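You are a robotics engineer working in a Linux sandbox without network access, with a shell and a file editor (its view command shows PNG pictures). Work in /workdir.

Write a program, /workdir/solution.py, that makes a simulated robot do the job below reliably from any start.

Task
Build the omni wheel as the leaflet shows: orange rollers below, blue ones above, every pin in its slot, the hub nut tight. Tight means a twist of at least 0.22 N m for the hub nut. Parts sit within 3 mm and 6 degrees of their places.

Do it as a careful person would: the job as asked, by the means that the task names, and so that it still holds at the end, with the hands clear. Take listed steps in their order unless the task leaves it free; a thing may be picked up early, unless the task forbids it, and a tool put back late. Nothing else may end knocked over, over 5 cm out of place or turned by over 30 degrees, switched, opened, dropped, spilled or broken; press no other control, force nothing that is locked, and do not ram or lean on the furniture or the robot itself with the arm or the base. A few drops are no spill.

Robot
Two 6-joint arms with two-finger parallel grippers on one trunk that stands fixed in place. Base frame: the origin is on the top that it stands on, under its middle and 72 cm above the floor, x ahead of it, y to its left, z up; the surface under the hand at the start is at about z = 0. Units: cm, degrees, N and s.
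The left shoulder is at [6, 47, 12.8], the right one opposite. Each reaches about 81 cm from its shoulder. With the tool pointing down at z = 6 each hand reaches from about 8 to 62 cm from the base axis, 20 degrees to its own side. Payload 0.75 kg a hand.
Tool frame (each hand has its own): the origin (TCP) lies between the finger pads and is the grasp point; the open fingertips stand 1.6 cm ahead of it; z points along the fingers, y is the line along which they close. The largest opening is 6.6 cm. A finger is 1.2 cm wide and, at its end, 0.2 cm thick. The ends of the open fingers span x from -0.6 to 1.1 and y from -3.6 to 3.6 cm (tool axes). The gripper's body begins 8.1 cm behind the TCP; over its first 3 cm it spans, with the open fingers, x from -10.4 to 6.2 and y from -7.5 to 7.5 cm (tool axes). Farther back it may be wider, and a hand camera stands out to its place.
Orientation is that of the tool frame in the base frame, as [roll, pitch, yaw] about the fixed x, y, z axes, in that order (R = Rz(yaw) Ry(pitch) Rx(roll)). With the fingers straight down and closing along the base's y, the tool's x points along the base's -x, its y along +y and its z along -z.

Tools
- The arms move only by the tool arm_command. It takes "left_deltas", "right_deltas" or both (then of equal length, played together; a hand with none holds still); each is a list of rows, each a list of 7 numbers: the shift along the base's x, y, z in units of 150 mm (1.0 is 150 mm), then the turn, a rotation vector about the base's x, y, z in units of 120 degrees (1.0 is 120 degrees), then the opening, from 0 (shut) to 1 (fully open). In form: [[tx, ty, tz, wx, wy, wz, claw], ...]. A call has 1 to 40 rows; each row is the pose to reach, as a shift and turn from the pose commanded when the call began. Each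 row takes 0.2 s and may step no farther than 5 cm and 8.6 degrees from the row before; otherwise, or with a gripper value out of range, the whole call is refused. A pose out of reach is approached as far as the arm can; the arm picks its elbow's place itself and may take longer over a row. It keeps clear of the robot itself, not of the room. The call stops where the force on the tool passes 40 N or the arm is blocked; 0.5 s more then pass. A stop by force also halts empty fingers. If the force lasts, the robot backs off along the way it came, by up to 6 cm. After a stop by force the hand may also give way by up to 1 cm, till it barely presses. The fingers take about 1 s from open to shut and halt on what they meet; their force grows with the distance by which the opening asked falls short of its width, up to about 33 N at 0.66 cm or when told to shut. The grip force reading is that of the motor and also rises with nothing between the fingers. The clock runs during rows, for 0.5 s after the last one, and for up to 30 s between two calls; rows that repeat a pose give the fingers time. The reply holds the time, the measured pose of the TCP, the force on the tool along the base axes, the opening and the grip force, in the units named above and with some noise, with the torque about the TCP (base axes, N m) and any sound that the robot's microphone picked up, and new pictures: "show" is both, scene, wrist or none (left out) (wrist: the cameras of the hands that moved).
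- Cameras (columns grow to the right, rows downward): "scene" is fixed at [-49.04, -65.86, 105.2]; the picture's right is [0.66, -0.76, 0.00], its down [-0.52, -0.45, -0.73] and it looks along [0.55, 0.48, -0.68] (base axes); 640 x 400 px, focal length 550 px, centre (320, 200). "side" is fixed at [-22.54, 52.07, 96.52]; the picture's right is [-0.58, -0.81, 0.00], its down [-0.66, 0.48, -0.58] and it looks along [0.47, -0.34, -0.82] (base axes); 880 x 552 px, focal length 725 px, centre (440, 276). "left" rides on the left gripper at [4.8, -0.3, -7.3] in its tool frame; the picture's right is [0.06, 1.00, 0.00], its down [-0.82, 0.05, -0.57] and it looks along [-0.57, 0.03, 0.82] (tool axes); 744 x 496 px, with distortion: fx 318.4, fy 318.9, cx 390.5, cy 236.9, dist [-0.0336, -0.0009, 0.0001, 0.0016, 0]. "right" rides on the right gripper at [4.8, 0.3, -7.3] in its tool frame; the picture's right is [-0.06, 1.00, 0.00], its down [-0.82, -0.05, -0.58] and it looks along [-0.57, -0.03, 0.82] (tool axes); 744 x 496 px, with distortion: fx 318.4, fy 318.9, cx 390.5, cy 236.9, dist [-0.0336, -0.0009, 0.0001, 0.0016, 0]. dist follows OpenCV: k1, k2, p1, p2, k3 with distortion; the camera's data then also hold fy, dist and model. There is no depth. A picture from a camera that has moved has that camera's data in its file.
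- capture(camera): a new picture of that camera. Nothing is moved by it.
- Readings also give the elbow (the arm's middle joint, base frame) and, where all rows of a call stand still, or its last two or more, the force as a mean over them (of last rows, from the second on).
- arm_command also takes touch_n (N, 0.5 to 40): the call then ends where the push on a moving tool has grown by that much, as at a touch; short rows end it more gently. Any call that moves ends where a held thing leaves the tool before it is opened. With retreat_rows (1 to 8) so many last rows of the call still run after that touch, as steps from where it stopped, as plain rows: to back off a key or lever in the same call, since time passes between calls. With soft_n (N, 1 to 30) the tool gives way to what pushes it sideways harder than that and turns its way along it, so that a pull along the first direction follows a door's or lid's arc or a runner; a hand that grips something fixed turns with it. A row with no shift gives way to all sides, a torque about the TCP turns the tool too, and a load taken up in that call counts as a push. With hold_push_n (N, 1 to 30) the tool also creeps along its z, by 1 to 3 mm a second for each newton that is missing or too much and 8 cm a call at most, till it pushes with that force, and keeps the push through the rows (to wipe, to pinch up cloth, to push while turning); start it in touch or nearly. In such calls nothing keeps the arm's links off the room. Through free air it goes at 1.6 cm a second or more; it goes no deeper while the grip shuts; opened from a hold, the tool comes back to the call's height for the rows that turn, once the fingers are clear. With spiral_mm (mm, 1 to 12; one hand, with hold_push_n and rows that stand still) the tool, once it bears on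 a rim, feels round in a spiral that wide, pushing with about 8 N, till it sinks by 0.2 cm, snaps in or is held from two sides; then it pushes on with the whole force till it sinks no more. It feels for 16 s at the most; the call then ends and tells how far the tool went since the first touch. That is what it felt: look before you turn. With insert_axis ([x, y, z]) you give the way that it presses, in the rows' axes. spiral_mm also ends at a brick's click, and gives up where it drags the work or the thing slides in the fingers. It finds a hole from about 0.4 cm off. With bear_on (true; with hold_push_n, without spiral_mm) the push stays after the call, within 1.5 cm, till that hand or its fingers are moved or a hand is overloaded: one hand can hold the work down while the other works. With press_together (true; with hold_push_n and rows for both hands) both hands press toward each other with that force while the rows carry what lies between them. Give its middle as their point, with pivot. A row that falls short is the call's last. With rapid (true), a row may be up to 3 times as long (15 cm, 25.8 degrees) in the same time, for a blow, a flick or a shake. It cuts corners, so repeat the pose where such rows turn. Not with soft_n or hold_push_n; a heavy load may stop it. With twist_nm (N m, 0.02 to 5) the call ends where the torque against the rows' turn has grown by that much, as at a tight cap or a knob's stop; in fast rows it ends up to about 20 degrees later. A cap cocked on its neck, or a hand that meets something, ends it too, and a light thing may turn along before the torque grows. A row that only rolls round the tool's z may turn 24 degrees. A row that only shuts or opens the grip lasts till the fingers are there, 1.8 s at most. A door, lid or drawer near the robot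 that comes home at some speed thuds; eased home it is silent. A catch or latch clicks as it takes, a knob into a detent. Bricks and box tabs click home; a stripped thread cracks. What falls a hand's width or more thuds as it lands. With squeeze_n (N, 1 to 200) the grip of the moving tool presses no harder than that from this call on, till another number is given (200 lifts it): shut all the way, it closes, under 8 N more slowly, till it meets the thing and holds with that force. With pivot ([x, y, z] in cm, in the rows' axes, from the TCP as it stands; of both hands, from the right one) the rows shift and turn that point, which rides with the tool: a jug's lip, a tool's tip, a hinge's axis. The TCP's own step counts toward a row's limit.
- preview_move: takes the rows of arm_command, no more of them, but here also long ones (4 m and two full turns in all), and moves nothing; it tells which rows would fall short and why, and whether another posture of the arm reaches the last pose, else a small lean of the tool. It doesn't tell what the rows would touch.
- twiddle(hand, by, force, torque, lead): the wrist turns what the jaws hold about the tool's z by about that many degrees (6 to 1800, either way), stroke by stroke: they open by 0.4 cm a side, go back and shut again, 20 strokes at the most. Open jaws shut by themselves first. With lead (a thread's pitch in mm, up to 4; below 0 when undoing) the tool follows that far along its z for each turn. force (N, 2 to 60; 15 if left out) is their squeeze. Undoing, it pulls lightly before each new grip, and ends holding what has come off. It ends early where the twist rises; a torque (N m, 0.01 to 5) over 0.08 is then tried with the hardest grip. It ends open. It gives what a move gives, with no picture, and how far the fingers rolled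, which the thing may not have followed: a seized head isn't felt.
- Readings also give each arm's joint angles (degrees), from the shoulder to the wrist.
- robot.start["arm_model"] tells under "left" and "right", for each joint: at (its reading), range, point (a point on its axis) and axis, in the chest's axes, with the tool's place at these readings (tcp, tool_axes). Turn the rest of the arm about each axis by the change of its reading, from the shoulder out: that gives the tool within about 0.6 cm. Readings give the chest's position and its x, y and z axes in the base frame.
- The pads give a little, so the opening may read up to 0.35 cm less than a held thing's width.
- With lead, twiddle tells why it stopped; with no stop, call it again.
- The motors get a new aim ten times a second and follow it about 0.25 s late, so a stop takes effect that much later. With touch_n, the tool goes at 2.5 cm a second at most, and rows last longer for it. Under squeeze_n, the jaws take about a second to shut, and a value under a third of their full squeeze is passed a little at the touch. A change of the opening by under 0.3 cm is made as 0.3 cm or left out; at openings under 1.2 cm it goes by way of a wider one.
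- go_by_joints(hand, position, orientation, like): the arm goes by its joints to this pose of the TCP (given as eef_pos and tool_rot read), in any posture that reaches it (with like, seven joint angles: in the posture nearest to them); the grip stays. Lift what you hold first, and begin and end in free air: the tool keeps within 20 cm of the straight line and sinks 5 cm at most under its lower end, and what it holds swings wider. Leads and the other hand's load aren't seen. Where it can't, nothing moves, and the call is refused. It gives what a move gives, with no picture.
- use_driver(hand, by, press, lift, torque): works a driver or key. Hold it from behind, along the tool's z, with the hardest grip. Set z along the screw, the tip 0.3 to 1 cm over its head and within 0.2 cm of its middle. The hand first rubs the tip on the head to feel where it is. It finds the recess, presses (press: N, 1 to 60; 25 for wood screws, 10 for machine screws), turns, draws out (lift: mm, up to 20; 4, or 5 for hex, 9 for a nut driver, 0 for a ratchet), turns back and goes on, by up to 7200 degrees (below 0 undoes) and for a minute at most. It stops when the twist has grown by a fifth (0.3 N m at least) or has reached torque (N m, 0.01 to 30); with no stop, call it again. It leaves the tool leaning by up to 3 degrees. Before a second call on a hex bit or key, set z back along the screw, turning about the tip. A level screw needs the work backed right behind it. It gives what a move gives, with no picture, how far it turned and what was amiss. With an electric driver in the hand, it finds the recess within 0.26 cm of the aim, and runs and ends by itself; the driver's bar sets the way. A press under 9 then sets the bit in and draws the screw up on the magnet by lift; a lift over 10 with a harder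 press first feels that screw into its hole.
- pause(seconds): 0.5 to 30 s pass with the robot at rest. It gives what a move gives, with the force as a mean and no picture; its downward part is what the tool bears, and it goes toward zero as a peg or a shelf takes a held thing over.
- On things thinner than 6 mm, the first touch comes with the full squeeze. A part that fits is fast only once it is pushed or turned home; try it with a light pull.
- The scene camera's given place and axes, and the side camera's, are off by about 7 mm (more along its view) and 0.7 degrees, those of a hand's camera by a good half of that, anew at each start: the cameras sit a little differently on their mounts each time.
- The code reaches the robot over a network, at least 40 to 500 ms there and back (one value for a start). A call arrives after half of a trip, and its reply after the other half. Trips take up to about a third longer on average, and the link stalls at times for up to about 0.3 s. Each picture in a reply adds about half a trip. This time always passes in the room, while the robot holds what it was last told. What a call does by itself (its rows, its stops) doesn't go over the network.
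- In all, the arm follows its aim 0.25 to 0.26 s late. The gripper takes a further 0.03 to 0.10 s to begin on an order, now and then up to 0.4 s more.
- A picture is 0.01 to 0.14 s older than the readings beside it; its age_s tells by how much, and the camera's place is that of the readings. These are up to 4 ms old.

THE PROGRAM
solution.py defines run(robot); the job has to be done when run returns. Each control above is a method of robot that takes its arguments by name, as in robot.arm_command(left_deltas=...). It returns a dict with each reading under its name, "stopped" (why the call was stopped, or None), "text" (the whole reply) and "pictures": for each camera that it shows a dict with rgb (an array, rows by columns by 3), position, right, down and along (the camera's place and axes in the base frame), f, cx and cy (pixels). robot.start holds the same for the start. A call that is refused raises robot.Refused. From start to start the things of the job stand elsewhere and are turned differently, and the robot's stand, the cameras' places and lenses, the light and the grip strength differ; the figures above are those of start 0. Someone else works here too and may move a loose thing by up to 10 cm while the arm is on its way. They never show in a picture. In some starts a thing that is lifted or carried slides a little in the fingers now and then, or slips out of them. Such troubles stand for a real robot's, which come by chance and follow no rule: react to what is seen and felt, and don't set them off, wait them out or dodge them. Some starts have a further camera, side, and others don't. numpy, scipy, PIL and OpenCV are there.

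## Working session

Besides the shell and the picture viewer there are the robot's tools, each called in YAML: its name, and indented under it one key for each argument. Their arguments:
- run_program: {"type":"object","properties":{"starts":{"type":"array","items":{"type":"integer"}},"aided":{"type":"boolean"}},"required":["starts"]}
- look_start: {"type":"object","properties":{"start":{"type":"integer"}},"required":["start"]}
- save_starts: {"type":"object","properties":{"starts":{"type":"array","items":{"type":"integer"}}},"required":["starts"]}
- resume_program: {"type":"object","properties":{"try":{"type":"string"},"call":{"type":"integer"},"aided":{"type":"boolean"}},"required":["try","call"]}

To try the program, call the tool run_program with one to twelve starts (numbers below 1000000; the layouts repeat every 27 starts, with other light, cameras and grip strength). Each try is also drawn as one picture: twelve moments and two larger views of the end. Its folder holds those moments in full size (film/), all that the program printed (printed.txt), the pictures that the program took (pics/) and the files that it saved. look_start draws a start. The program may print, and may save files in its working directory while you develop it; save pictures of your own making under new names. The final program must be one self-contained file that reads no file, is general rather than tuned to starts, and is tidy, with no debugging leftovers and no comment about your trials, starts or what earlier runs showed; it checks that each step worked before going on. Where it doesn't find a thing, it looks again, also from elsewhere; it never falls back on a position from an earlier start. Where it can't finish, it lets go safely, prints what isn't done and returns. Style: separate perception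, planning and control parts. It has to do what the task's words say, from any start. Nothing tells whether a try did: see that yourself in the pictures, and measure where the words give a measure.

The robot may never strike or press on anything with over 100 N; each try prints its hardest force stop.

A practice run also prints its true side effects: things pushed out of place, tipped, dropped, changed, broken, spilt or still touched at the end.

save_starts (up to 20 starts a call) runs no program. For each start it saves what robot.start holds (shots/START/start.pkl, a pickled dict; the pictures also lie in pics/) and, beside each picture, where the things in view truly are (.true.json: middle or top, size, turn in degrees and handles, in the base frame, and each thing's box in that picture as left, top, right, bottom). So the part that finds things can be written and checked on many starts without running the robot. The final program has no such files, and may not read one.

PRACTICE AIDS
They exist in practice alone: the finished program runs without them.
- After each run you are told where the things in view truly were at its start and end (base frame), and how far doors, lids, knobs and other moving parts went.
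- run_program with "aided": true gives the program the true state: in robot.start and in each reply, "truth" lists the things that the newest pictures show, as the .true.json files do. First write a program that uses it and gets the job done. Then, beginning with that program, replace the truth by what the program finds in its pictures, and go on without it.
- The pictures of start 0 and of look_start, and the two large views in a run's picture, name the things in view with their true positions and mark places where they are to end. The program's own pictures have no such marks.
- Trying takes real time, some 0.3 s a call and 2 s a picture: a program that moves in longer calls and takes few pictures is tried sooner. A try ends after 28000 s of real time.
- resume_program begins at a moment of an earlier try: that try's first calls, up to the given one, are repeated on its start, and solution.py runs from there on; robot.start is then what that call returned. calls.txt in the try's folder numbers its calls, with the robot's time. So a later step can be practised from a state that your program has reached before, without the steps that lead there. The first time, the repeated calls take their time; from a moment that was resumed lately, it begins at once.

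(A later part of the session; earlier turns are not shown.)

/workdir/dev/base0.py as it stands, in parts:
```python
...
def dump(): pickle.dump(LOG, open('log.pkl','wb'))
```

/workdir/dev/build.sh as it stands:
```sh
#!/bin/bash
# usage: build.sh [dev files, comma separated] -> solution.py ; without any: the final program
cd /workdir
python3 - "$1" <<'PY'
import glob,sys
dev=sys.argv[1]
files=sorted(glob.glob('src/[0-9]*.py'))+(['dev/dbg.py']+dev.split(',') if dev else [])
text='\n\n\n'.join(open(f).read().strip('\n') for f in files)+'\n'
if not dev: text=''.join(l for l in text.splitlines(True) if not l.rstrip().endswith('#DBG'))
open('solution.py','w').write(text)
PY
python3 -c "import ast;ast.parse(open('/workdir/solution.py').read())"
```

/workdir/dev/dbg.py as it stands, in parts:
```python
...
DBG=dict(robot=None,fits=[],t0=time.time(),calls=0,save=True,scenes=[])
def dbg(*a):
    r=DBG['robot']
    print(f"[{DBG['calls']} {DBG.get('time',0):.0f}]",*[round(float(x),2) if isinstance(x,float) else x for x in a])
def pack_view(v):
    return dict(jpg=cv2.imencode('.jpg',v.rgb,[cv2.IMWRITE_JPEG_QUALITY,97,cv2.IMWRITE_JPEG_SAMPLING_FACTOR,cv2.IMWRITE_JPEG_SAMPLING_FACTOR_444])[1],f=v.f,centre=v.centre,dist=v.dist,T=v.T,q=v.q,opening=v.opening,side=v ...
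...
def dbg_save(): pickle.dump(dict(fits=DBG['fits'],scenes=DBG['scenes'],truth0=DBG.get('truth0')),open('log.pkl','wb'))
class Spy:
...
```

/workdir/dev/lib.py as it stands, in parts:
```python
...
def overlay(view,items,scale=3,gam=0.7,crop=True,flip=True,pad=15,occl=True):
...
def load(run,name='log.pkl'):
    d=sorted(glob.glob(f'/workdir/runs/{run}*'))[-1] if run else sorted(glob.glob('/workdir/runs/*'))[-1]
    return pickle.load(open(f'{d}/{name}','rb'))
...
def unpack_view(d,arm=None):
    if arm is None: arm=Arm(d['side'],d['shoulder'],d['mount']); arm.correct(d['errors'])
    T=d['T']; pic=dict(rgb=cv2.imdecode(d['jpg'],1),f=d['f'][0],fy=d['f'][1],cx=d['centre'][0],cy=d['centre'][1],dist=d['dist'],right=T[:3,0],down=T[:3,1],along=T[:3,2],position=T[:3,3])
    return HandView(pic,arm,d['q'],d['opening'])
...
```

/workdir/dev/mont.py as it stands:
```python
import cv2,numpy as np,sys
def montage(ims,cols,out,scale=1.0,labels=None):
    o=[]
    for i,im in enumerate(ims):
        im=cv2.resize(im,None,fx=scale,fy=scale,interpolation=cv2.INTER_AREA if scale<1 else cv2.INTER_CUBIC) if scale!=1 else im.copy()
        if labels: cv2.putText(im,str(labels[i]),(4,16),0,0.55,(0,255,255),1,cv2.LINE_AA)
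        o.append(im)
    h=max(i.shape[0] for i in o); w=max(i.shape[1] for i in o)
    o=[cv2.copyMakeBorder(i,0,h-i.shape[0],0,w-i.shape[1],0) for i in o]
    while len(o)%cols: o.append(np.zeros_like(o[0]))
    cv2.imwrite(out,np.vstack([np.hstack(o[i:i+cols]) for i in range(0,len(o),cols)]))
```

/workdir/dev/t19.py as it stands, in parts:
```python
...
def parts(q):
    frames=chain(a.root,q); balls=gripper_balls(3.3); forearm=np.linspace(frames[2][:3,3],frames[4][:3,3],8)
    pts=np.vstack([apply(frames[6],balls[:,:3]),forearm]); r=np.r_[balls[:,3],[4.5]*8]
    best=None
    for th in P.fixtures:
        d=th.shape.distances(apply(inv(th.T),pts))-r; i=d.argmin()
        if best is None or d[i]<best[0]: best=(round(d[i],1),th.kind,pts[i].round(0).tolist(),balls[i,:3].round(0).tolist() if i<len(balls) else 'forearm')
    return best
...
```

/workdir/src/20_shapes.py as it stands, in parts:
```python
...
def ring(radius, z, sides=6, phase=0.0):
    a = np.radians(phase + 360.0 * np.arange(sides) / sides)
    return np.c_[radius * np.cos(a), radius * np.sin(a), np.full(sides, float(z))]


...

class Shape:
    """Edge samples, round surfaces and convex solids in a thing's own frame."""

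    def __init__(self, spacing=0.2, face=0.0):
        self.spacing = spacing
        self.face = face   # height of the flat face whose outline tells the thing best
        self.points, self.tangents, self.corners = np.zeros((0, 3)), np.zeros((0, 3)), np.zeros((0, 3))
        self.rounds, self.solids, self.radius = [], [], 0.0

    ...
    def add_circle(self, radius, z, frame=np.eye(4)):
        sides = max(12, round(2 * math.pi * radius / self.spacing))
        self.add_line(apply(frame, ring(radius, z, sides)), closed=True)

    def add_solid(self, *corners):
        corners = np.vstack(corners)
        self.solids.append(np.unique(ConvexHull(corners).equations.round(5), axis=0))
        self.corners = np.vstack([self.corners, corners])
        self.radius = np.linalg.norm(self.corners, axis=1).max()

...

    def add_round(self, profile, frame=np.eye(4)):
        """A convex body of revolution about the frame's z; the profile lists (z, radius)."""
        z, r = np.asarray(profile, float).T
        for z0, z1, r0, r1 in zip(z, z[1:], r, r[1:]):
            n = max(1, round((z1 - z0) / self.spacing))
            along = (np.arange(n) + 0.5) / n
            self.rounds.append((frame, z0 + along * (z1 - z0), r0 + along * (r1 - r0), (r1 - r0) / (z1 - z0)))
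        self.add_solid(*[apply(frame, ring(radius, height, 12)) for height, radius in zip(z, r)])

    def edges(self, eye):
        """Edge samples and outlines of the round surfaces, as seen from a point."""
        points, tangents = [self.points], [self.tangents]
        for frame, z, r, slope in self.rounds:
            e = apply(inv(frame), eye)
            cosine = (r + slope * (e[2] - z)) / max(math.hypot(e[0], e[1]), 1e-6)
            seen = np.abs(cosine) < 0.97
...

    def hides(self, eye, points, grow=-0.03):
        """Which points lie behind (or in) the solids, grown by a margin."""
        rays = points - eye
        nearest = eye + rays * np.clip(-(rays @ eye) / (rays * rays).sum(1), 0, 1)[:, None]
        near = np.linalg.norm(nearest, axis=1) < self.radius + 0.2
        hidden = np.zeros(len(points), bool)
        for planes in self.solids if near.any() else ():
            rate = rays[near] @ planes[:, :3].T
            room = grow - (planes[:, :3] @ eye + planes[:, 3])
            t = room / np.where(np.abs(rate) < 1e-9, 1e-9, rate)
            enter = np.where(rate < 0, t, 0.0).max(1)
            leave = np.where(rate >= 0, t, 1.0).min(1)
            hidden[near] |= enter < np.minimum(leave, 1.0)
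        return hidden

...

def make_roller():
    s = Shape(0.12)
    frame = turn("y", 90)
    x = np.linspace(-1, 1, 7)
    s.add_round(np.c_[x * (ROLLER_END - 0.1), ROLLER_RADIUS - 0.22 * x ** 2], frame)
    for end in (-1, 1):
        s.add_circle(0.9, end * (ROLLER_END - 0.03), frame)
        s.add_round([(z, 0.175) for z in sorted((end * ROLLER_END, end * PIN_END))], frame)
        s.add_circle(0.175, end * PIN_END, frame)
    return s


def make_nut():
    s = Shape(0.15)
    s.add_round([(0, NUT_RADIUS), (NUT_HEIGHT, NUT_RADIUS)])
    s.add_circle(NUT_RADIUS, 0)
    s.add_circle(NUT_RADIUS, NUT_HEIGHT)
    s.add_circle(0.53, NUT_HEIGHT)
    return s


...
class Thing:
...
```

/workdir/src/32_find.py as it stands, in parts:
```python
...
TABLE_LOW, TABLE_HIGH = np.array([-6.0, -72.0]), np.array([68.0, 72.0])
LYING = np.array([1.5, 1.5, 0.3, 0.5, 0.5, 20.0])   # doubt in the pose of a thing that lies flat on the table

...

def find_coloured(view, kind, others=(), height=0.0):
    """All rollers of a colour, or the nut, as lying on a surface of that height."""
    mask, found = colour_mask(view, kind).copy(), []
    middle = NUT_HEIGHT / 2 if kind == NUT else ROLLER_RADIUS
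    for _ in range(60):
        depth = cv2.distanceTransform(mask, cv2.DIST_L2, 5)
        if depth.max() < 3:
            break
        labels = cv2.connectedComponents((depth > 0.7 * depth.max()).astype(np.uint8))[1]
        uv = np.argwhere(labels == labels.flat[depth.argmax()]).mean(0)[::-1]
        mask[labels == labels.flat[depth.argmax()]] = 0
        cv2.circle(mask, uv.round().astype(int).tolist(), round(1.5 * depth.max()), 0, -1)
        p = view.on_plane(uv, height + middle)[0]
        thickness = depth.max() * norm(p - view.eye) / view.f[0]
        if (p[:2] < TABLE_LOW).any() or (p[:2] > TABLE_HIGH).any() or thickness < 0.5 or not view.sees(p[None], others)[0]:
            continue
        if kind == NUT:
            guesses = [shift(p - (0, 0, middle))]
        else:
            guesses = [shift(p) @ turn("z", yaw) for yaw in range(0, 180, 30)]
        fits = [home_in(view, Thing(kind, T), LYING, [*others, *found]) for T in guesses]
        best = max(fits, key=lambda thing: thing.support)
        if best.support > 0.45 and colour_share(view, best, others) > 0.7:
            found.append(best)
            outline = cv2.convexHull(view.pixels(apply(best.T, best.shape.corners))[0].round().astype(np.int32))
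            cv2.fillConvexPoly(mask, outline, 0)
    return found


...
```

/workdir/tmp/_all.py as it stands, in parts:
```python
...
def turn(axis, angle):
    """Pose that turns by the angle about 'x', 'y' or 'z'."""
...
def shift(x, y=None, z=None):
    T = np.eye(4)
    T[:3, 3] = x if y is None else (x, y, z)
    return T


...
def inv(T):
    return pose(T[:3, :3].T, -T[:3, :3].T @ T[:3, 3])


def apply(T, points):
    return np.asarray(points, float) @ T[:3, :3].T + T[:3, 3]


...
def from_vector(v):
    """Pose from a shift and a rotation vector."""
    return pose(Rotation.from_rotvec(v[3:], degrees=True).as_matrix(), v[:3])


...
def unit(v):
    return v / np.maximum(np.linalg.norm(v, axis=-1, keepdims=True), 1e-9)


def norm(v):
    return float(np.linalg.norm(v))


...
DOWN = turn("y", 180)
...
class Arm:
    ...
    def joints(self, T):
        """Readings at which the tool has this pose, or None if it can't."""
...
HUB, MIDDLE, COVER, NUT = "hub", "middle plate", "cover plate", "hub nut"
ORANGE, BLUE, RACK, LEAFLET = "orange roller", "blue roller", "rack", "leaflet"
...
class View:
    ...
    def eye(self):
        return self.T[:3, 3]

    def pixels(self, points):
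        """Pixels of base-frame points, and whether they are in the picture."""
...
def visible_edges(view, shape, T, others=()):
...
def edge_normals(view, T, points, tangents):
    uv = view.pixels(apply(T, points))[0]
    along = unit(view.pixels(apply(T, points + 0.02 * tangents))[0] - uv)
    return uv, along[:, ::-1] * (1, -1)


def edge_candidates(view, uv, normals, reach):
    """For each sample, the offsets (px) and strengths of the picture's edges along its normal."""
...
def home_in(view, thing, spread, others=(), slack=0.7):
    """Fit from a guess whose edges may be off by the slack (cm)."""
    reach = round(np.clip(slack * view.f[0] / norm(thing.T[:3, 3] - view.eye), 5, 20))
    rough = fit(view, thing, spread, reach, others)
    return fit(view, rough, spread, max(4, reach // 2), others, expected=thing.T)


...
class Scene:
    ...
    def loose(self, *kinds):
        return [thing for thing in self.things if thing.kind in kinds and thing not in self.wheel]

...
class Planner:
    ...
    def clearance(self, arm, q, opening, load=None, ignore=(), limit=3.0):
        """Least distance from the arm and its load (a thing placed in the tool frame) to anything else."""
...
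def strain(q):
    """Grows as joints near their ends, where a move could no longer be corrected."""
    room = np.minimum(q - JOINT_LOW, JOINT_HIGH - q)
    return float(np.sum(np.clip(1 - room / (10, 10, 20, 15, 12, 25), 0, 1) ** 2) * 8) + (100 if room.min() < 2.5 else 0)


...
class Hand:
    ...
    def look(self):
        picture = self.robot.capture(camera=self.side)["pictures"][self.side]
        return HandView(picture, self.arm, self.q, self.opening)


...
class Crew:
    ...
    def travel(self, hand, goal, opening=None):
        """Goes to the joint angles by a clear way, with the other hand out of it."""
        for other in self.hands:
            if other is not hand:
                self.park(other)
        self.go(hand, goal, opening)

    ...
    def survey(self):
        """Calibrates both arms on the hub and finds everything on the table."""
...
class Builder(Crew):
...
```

View /workdir/tmp/a.png

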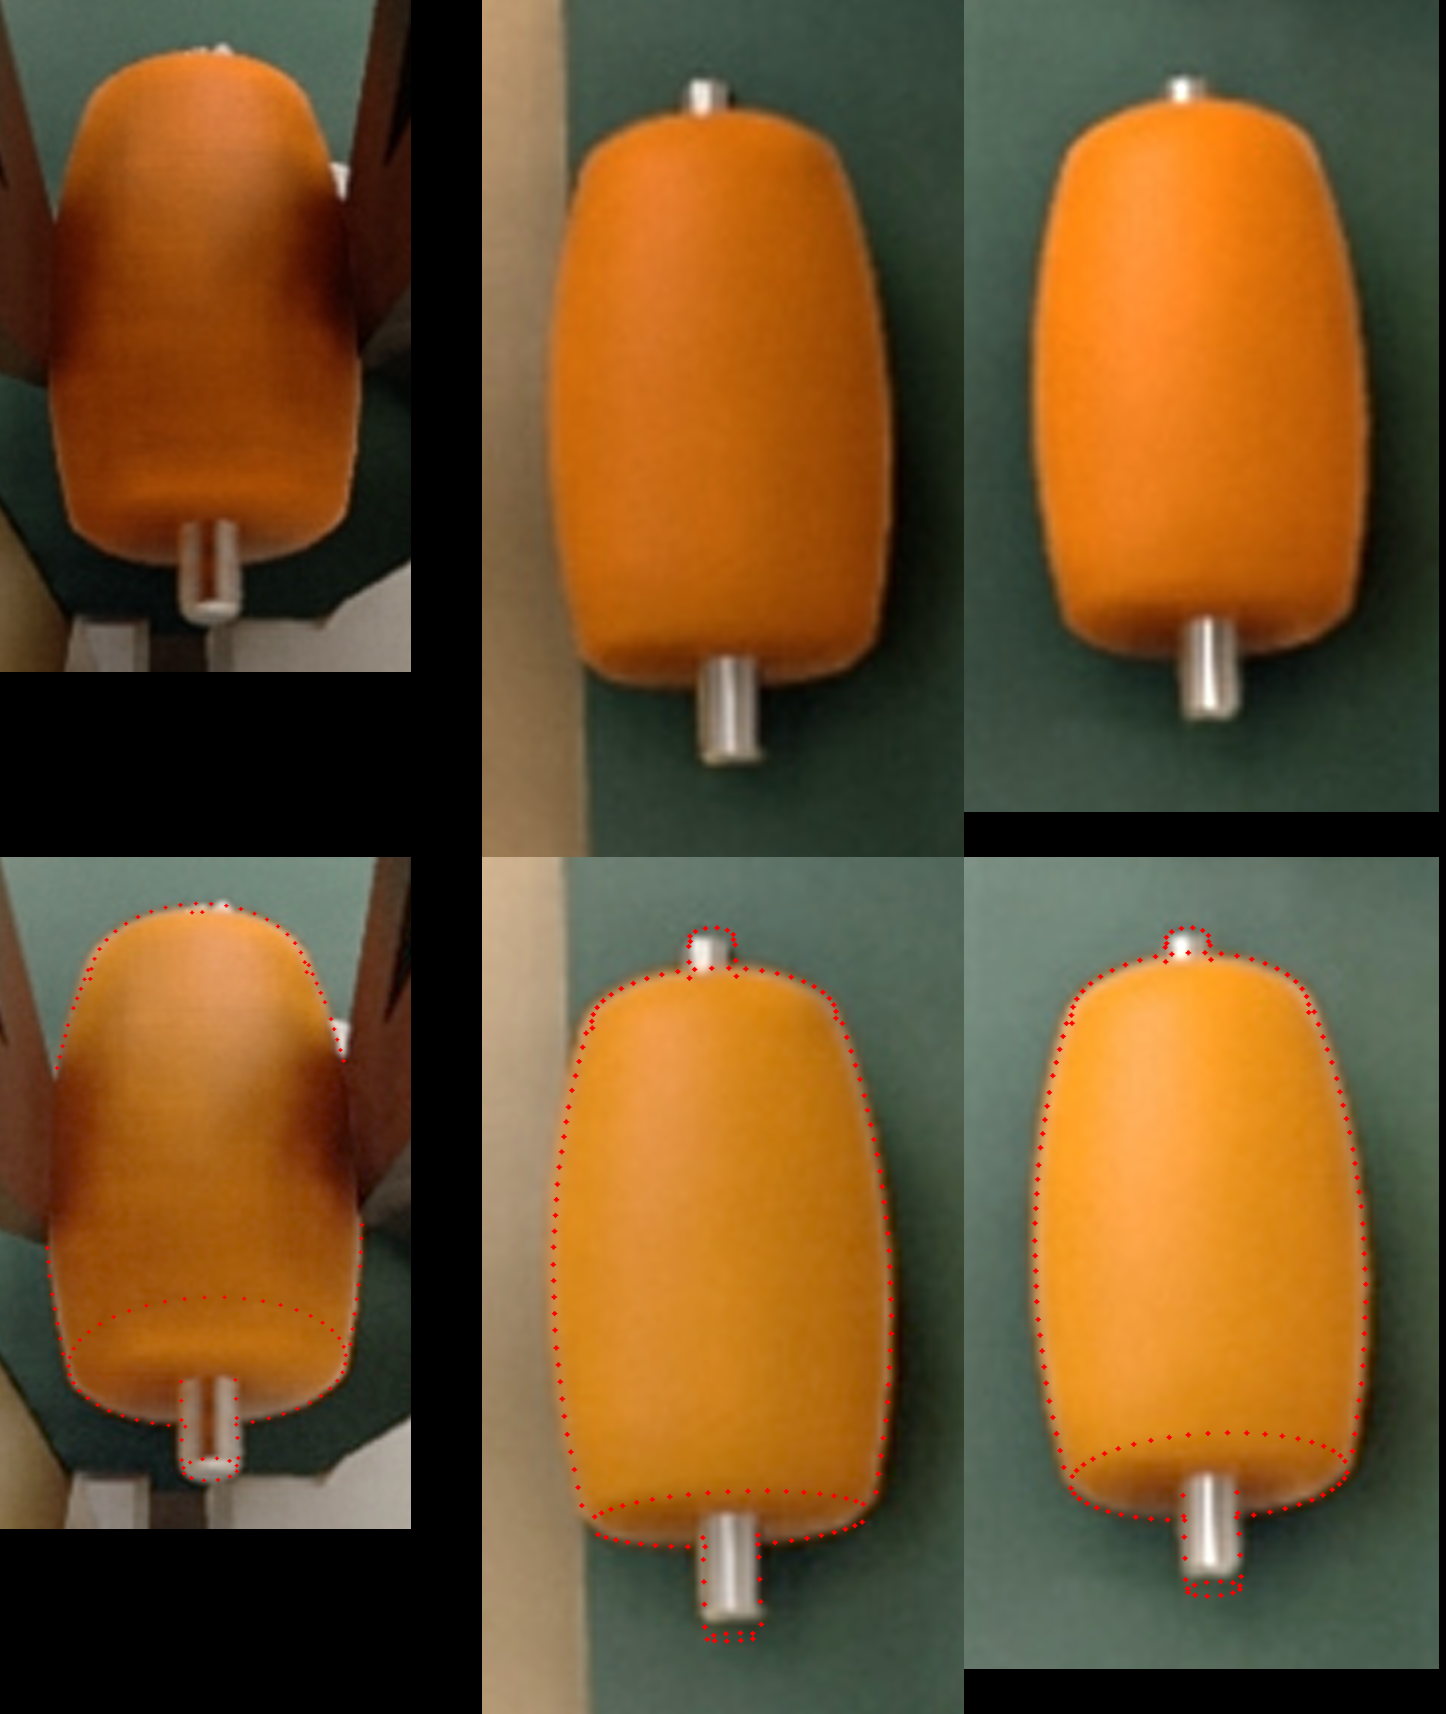

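```bash
cd /workdir && python3 - <<'EOF'
p='/workdir/src/32_find.py'
s=open(p).read()
s=s.replace("LYING = np.array([1.5, 1.5, 0.3, 0.5, 0.5, 20.0])","LYING = np.array([1.5, 1.5, 0.03, 0.3, 0.3, 20.0])")
s=s.replace("def find_coloured(view, kind, others=(), height=0.0):","def find_coloured(view, kind, others=(), height=0.1):")
open(p,'w').write(s)
EOF
cat > dev/x_parts.py <<'EOF'
def run(robot):
    robot=Spy(robot); rng=np.random.default_rng(1)
    try:
        crew=Builder(robot); crew.survey(); sc=crew.scene; OUT=[]
        def nearest(kind,p): return min(sc.loose(kind),key=lambda t:norm(t.T[:2,3]-p))
        L,R=crew.hands
        for h,th,dist,zc in ((L,nearest(ORANGE,(25,8)),11,0),(L,nearest(BLUE,(26,0)),11,0),(L,sc.loose(MIDDLE)[0],15,3),(R,sc.loose(COVER)[0],14,1),(R,sc.loose(NUT)[0],12,1),(R,sc.wheel[0],15,5)):
            n=0; c=th.T[:3,3]+(0,0,zc)
            for it in range(3000):
                T=shift(c)@turn('z',rng.uniform(0,360))@turn('x',rng.uniform(-30,30))@turn('y',rng.uniform(-30,30))@DOWN@shift(-rng.uniform(0,3),0,-(dist-7.3)-rng.uniform(0,3))
                q=h.arm.joints(T)
                if q is None or strain(q)>2 or crew.planner.clearance(h.arm,q,6.6)<1.0: continue
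                try: crew.travel(h,q)
                except Setback: continue
                OUT.append((th.kind,th.T,pack_view(h.look()))); n+=1
                if n==8: break
        pickle.dump(OUT,open('parts.pkl','wb'))
    finally: dbg_save()
EOF
dev/build.sh dev/x_parts.py; sed -i 's/^def dbg(\*a):/def dbg(*a):\n    if a[0]=="  go" and a[3] and norm(a[6])<0.45: return/' dev/dbg.py; dev/build.sh dev/x_parts.py
```

```text
(no output)
```

run_program:
  starts: [39,4]
  aided: true

```text
start 39: the program ran to its end; ended at 367 s after 147 calls; force stops 0; side effects: none; picture: runs/012_start39/film.png
truly, at the start (base frame, cm): wheel hub middle [40.6, -4.1, 4.0], turned -5.0 degrees; middle plate middle [37.2, 44.4, 2.2], turned 97.0 degrees; cover plate middle [27.5, -44.2, 1.1], turned 4.0 degrees; roller middle [25.5, 7.9, 1.3], turned -113.0 degrees; roller middle [12.9, 21.1, 1.1], turned 53.0 degrees; roller middle [46.3, 9.6, 1.1], turned -110.0 degrees; roller middle [46.7, 32.4, 1.1], turned -59.0 degrees; roller middle [31.3, 7.4, 1.3], turned 112.0 degrees; roller middle [17.5, 13.3, 1.1], turned 162.0 degrees; roller middle [16.2, -3.5, 1.1], turned 113.0 degrees; roller middle [48.6, -31.2, 1.1], turned 50.0 degrees; roller middle [39.9, -40.6, 1.1], turned 39.0 degrees; roller middle [16.5, 6.8, 1.1], turned -125.0 degrees; roller middle [26.6, 0.4, 1.3], turned -106.0 degrees; roller middle [45.7, -23.3, 1.1], turned -74.0 degrees; hub nut middle [53.1, -24.0, 0.8], turned -39.0 degrees
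truly, at the end (base frame, cm): wheel hub middle [40.6, -4.1, 4.0], turned -5.0 degrees; middle plate middle [37.2, 44.4, 2.2], turned 97.0 degrees; cover plate middle [27.5, -44.2, 1.1], turned 4.0 degrees; roller middle [25.5, 7.9, 1.3], turned -113.0 degrees; roller middle [12.9, 21.1, 1.1], turned 53.0 degrees; roller middle [46.3, 9.6, 1.1], turned -110.0 degrees; roller middle [46.7, 32.4, 1.1], turned -59.0 degrees; roller middle [31.3, 7.4, 1.3], turned 112.0 degrees; roller middle [17.5, 13.3, 1.1], turned 162.0 degrees; roller middle [16.2, -3.5, 1.1], turned 113.0 degrees; roller middle [49.2, -37.2, 1.2], turned 138.0 degrees; roller middle [39.9, -40.6, 1.1], turned 39.0 degrees; roller middle [16.5, 6.8, 1.1], turned -125.0 degrees; roller middle [26.6, 0.4, 1.3], turned -106.0 degrees; roller middle [45.7, -23.3, 1.1], turned -74.0 degrees; hub nut middle [53.1, -24.0, 0.8], turned -39.0 degrees
[31 76] calibration [('l', 'm', 0.8), ('l', 'm', 0.5), ('l', 'h', 0.8), ('r', 'c', 1.1), ('r', 'h', 0.5), ('r', 'h', 0.3), ('r', 'h', 0.4), ('r', 'h', 0.1), ('r', 'h', 0.6), ('l', 'c', 1.2), ('l', 'h', 0.4), ('l', 'h', 0.5), ('l', 'h', 0.5), ('l', 'h', 1.0)]
[31 76] scene {'hub': 1, 'mid': 1, 'cov': 1, 'ora': 6, 'blu': 6, 'rac': 4, 'lea': 1}

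start 4: the program ran to its end; ended at 329 s after 139 calls; force stops 0; side effects: none; picture: runs/012_start4/film.png
truly, at the start (base frame, cm): wheel hub middle [19.2, -1.7, 3.9], turned -103.0 degrees; middle plate middle [34.6, 46.7, 2.2], turned 20.0 degrees; cover plate middle [30.3, -47.0, 1.1], turned 8.0 degrees; roller middle [46.5, 4.2, 1.1], turned -164.0 degrees; roller middle [32.6, 1.7, 1.3], turned 130.0 degrees; roller middle [43.9, 23.4, 1.1], turned 108.0 degrees; roller middle [15.5, 16.6, 1.1], turned -68.0 degrees; roller middle [35.4, -6.3, 1.3], turned 63.0 degrees; roller middle [7.0, 13.7, 1.1], turned 126.0 degrees; roller middle [29.8, -34.1, 1.1], turned 24.0 degrees; roller middle [53.9, -29.6, 1.1], turned -106.0 degrees; roller middle [41.3, -4.2, 1.3], turned -3.0 degrees; roller middle [38.6, -25.1, 1.5], turned -173.0 degrees; roller middle [44.3, -17.6, 1.1], turned -124.0 degrees; roller middle [18.4, -27.8, 1.1], turned -40.0 degrees; hub nut middle [41.7, -36.2, 0.8], turned -1.0 degrees
truly, at the end (base frame, cm): wheel hub middle [19.2, -1.7, 3.9], turned -103.0 degrees; middle plate middle [34.6, 46.7, 2.2], turned 20.0 degrees; cover plate middle [30.3, -47.0, 1.1], turned 8.0 degrees; roller middle [46.5, 4.2, 1.1], turned -164.0 degrees; roller middle [32.6, 1.7, 1.3], turned 130.0 degrees; roller middle [43.9, 23.4, 1.1], turned 108.0 degrees; roller middle [15.5, 16.6, 1.1], turned -68.0 degrees; roller middle [35.4, -6.3, 1.3], turned 63.0 degrees; roller middle [7.0, 13.7, 1.1], turned 126.0 degrees; roller middle [29.8, -34.1, 1.1], turned 24.0 degrees; roller middle [53.9, -29.6, 1.1], turned -106.0 degrees; roller middle [41.3, -4.2, 1.3], turned -3.0 degrees; roller middle [38.6, -25.1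, 1.5], turned -173.0 degrees; roller middle [44.3, -17.6, 1.1], turned -124.0 degrees; roller middle [18.4, -27.8, 1.1], turned -40.0 degrees; hub nut middle [49.6, -35.6, 0.8], turned 9.0 degrees
[31 75] calibration [('l', 'm', 0.8), ('l', 'h', 0.8), ('l', 'm', 0.8), ('r', 'h', 1.0), ('r', 'c', 0.7), ('r', 'h', 0.7), ('r', 'h', 0.4), ('r', 'h', 1.0), ('r', 'h', 0.8), ('l', 'h', 0.5), ('l', 'c', 0.5), ('l', 'h', 0.3), ('l', 'h', 0.4), ('l', 'c', 0.6), ('l', 'h', 0.4)]
[31 75] scene {'hub': 1, 'mid': 1, 'cov': 1, 'ora': 6, 'blu': 6, 'rac': 4, 'lea': 1}
```

```bash
cd /workdir && python3 - <<'EOF'
p='/workdir/src/20_shapes.py'
s=open(p).read()
a=s.index("    def add_round(self"); b=s.index("    def hides(self")
s=s[:a]+'''    def add_round(self, profile, frame=np.eye(4)):
        """A convex body of revolution about the frame's z; the profile lists (z, radius)."""
        self.rounds.append((frame, np.asarray(profile, float)))
        self.add_solid(*[apply(frame, ring(radius, z, 12)) for z, radius in profile])

    def edges(self, eye):
        """Edge samples and outlines of the round bodies, as seen from a point."""
        points, tangents = [self.points], [self.tangents]
        for frame, profile in self.rounds:
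            for line in outline_of_round(profile, apply(inv(frame), eye), self.spacing):
                points.append(apply(frame, (line[1:] + line[:-1]) / 2))
                tangents.append(unit(np.diff(line, axis=0)) @ frame[:3, :3].T)
        return np.vstack(points), np.vstack(tangents)

'''+s[b:]
s=s.replace('''class Shape:''','''def outline_of_round(profile, eye, spacing):
    """The two lines along which a body of revolution turns away from the eye."""
    z, r = profile.T
    slope = np.diff(r) / np.diff(z)
    cosine = (r[:-1] + slope * (eye[2] - z[:-1])) / max(math.hypot(eye[0], eye[1]), 1e-6)
    knots = np.c_[np.repeat(profile, 2, 0)[1:-1], np.repeat(np.arccos(np.clip(cosine, -1, 1)), 2)]
    flat = (np.abs(cosine) >= 1).repeat(2)
    knots = knots[~(flat & np.r_[True, flat[:-1]] & np.r_[flat[1:], True])]
    if len(knots) < 2:
        return []
    way = np.r_[0, np.cumsum(np.linalg.norm(np.diff(knots, axis=0) * np.c_[np.ones((len(knots) - 1, 2)), knots[1:, 1]], axis=1))]
    z, r, a = (np.interp(np.linspace(0, way[-1], 2 + int(way[-1] / spacing)), way, values) for values in knots.T)
    facing = math.atan2(eye[1], eye[0])
    return [np.c_[r * np.cos(facing + side * a), r * np.sin(facing + side * a), z] for side in (-1, 1)]


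class Shape:''')
a=s.index("def make_roller"); b=s.index("def make_nut")
s=s[:a]+'''def make_roller(r0=1.15, r1=1.095, r2=0.94, x2=1.62, r3=0.8, x3=1.75, pin=0.19, pinl=2.35, pinc=0.05):
    s = Shape(0.1)
    frame = turn("y", 90)
    half = [(0.4, r0 - (r0 - r1) / 4), (0.8, r1), (1.2, r1 - (r1 - r2) * 0.41), (x2, r2), (x3, r3), (x3 + 0.001, pin)]
    s.add_round([(-x, r) for x, r in half[::-1]] + [(0, r0)] + half, frame)
    for end in (-1, 1):
        s.add_round(sorted([(end * x3, pin), (end * (pinl - pinc), pin), (end * pinl, pin - pinc), (end * (pinl + 0.001), 0.01)]), frame)
        s.add_circle(pin, end * x3, frame)
    return s


'''+s[b:]
open(p,'w').write(s)
EOF
cat > dev/mfit.py <<'EOF'
from lib import *
from scipy.spatial import cKDTree
def groups(kind):
    G=[]
    for run in sorted(glob.glob('/workdir/runs/012*')):
        O=[o for o in pickle.load(open(run+'/parts.pkl','rb')) if o[0]==kind]
        G.append([O[0][1],[unpack_view(o[2]) for o in O]])
    return G
def mfit(G,make,P,free,iters=8,spread=(1,1,1,5,5,5),verbose=True):
    P=dict(P); D=[[np.zeros(6) for v in V] for T,V in G]
    for it in range(iters):
        sh=make(**P); shp=[make(**{**P,k:P[k]+0.01}) for k in free]
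        nv=sum(len(V) for T,V in G); n=len(free)+6*len(G)+6*nv; H=np.zeros((n,n)); g=np.zeros(n); iv=0; sup=[]
        win=[6,4,3][min(it//2,2)]; sig=[2,1.2,0.8][min(it//2,2)]
        for gi,(T0,V) in enumerate(G):
            o=len(free)+6*gi; H[o:o+6,o:o+6]+=np.diag(1/np.square(spread))
            for vi,v in enumerate(V):
                T=T0@from_vector(D[gi][vi]); ov=len(free)+6*len(G)+6*iv; iv+=1
                W=np.diag(1/np.square([.03,.03,.03,.15,.15,.1])); H[ov:ov+6,ov:ov+6]+=W; g[ov:ov+6]-=W@D[gi][vi]
                p,t=visible_edges(v,sh,T)
                if len(p)<10: continue
                uv,nr=edge_normals(v,T,p,t); off,st=edge_candidates(v,uv,nr,win)
                w=st*np.exp(-.5*(off/sig)**2); w/=w.sum(1,keepdims=True)+.15
                sup.append((np.minimum(st*2,1)*np.exp(-.5*(off/.9)**2)).max(1).mean())
                Jp=np.stack([((v.pixels(apply(T@from_vector(e),p))[0]-uv)*nr).sum(1)*100 for e in np.eye(6)*.01],1)
                J=np.zeros((len(p),n)); J[:,o:o+6]=Jp; J[:,ov:ov+6]=Jp
                for k,s2 in enumerate(shp):
                    p2,t2=s2.edges(apply(inv(T),v.eye)); d,i=cKDTree(np.c_[p2,0.1*np.abs(t2)]).query(np.c_[p,0.1*np.abs(t)])
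                    q=p2[i]+t2[i]*((p-p2[i])*t2[i]).sum(1,keepdims=True)
                    J[:,k]=np.clip(((v.pixels(apply(T,q))[0]-uv)*nr).sum(1)*100,-50,50)
                H+=(J.T*w.sum(1))@J*.15/sig**2; g+=J.T@(w*off).sum(1)*.15/sig**2
        H[:len(free),:len(free)]+=np.eye(len(free))/0.05**2
        x=np.linalg.solve(H,g)
        for k,name in enumerate(free): P[name]+=x[k]
        iv=0
        for gi in range(len(G)):
            G[gi][0]=G[gi][0]@from_vector(x[len(free)+6*gi:][:6])
            for vi in range(len(G[gi][1])): D[gi][vi]+=x[len(free)+6*len(G)+6*iv:][:6]; iv+=1
        if verbose and it%4==3: print(it,round(np.mean(sup),3),{k:round(float(P[k]),3) for k in free})
    return P,D
def defaults(f):
    import inspect; return {k:v.default for k,v in inspect.signature(f).parameters.items()}
EOF
cat > dev/t24.py <<'EOF'
from mfit import *
G=groups(ORANGE)+groups(BLUE)
for g in G:
    g[0]=home_in(g[1][0],Thing(ORANGE,g[0]),(.5,.5,.1,.1,1,10)).T
P=defaults(make_roller)
P,D=mfit(G,make_roller,P,[],4)
P,D=mfit(G,make_roller,P,['r0','r1','r2','x2','r3','x3','pin','pinl'],16)
ims=[]
for T,V in G:
    print(T[:3,3],np.degrees(np.arcsin(T[2,0])))
    for v in V[:4]: ims.append(overlay(v,[Thing(ORANGE,T,make_roller(**P))],3,pad=8))
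montage(ims,4,'/workdir/tmp/a.png')
EOF
cd dev; python3 t24.py
```

```text
3 0.548 {}
3 0.82 {'r0': 1.207, 'r1': 1.158, 'r2': 0.979, 'x2': 1.666, 'r3': 0.862, 'x3': 1.787, 'pin': 0.142, 'pinl': 2.373}
7 0.848 {'r0': 1.207, 'r1': 1.159, 'r2': 0.979, 'x2': 1.674, 'r3': 0.856, 'x3': 1.79, 'pin': 0.163, 'pinl': 2.371}
11 0.849 {'r0': 1.207, 'r1': 1.159, 'r2': 0.978, 'x2': 1.675, 'r3': 0.853, 'x3': 1.791, 'pin': 0.169, 'pinl': 2.368}
15 0.85 {'r0': 1.207, 'r1': 1.159, 'r2': 0.978, 'x2': 1.677, 'r3': 0.851, 'x3': 1.792, 'pin': 0.17, 'pinl': 2.368}
[25.32  8.34  1.43] -0.6987856020924019
[32.66  1.84  1.51] 0.35129311301601257
[26.62  0.91  1.38] 0.24880064193309687
[41.34 -4.07  1.39] -1.1342524742426676
```

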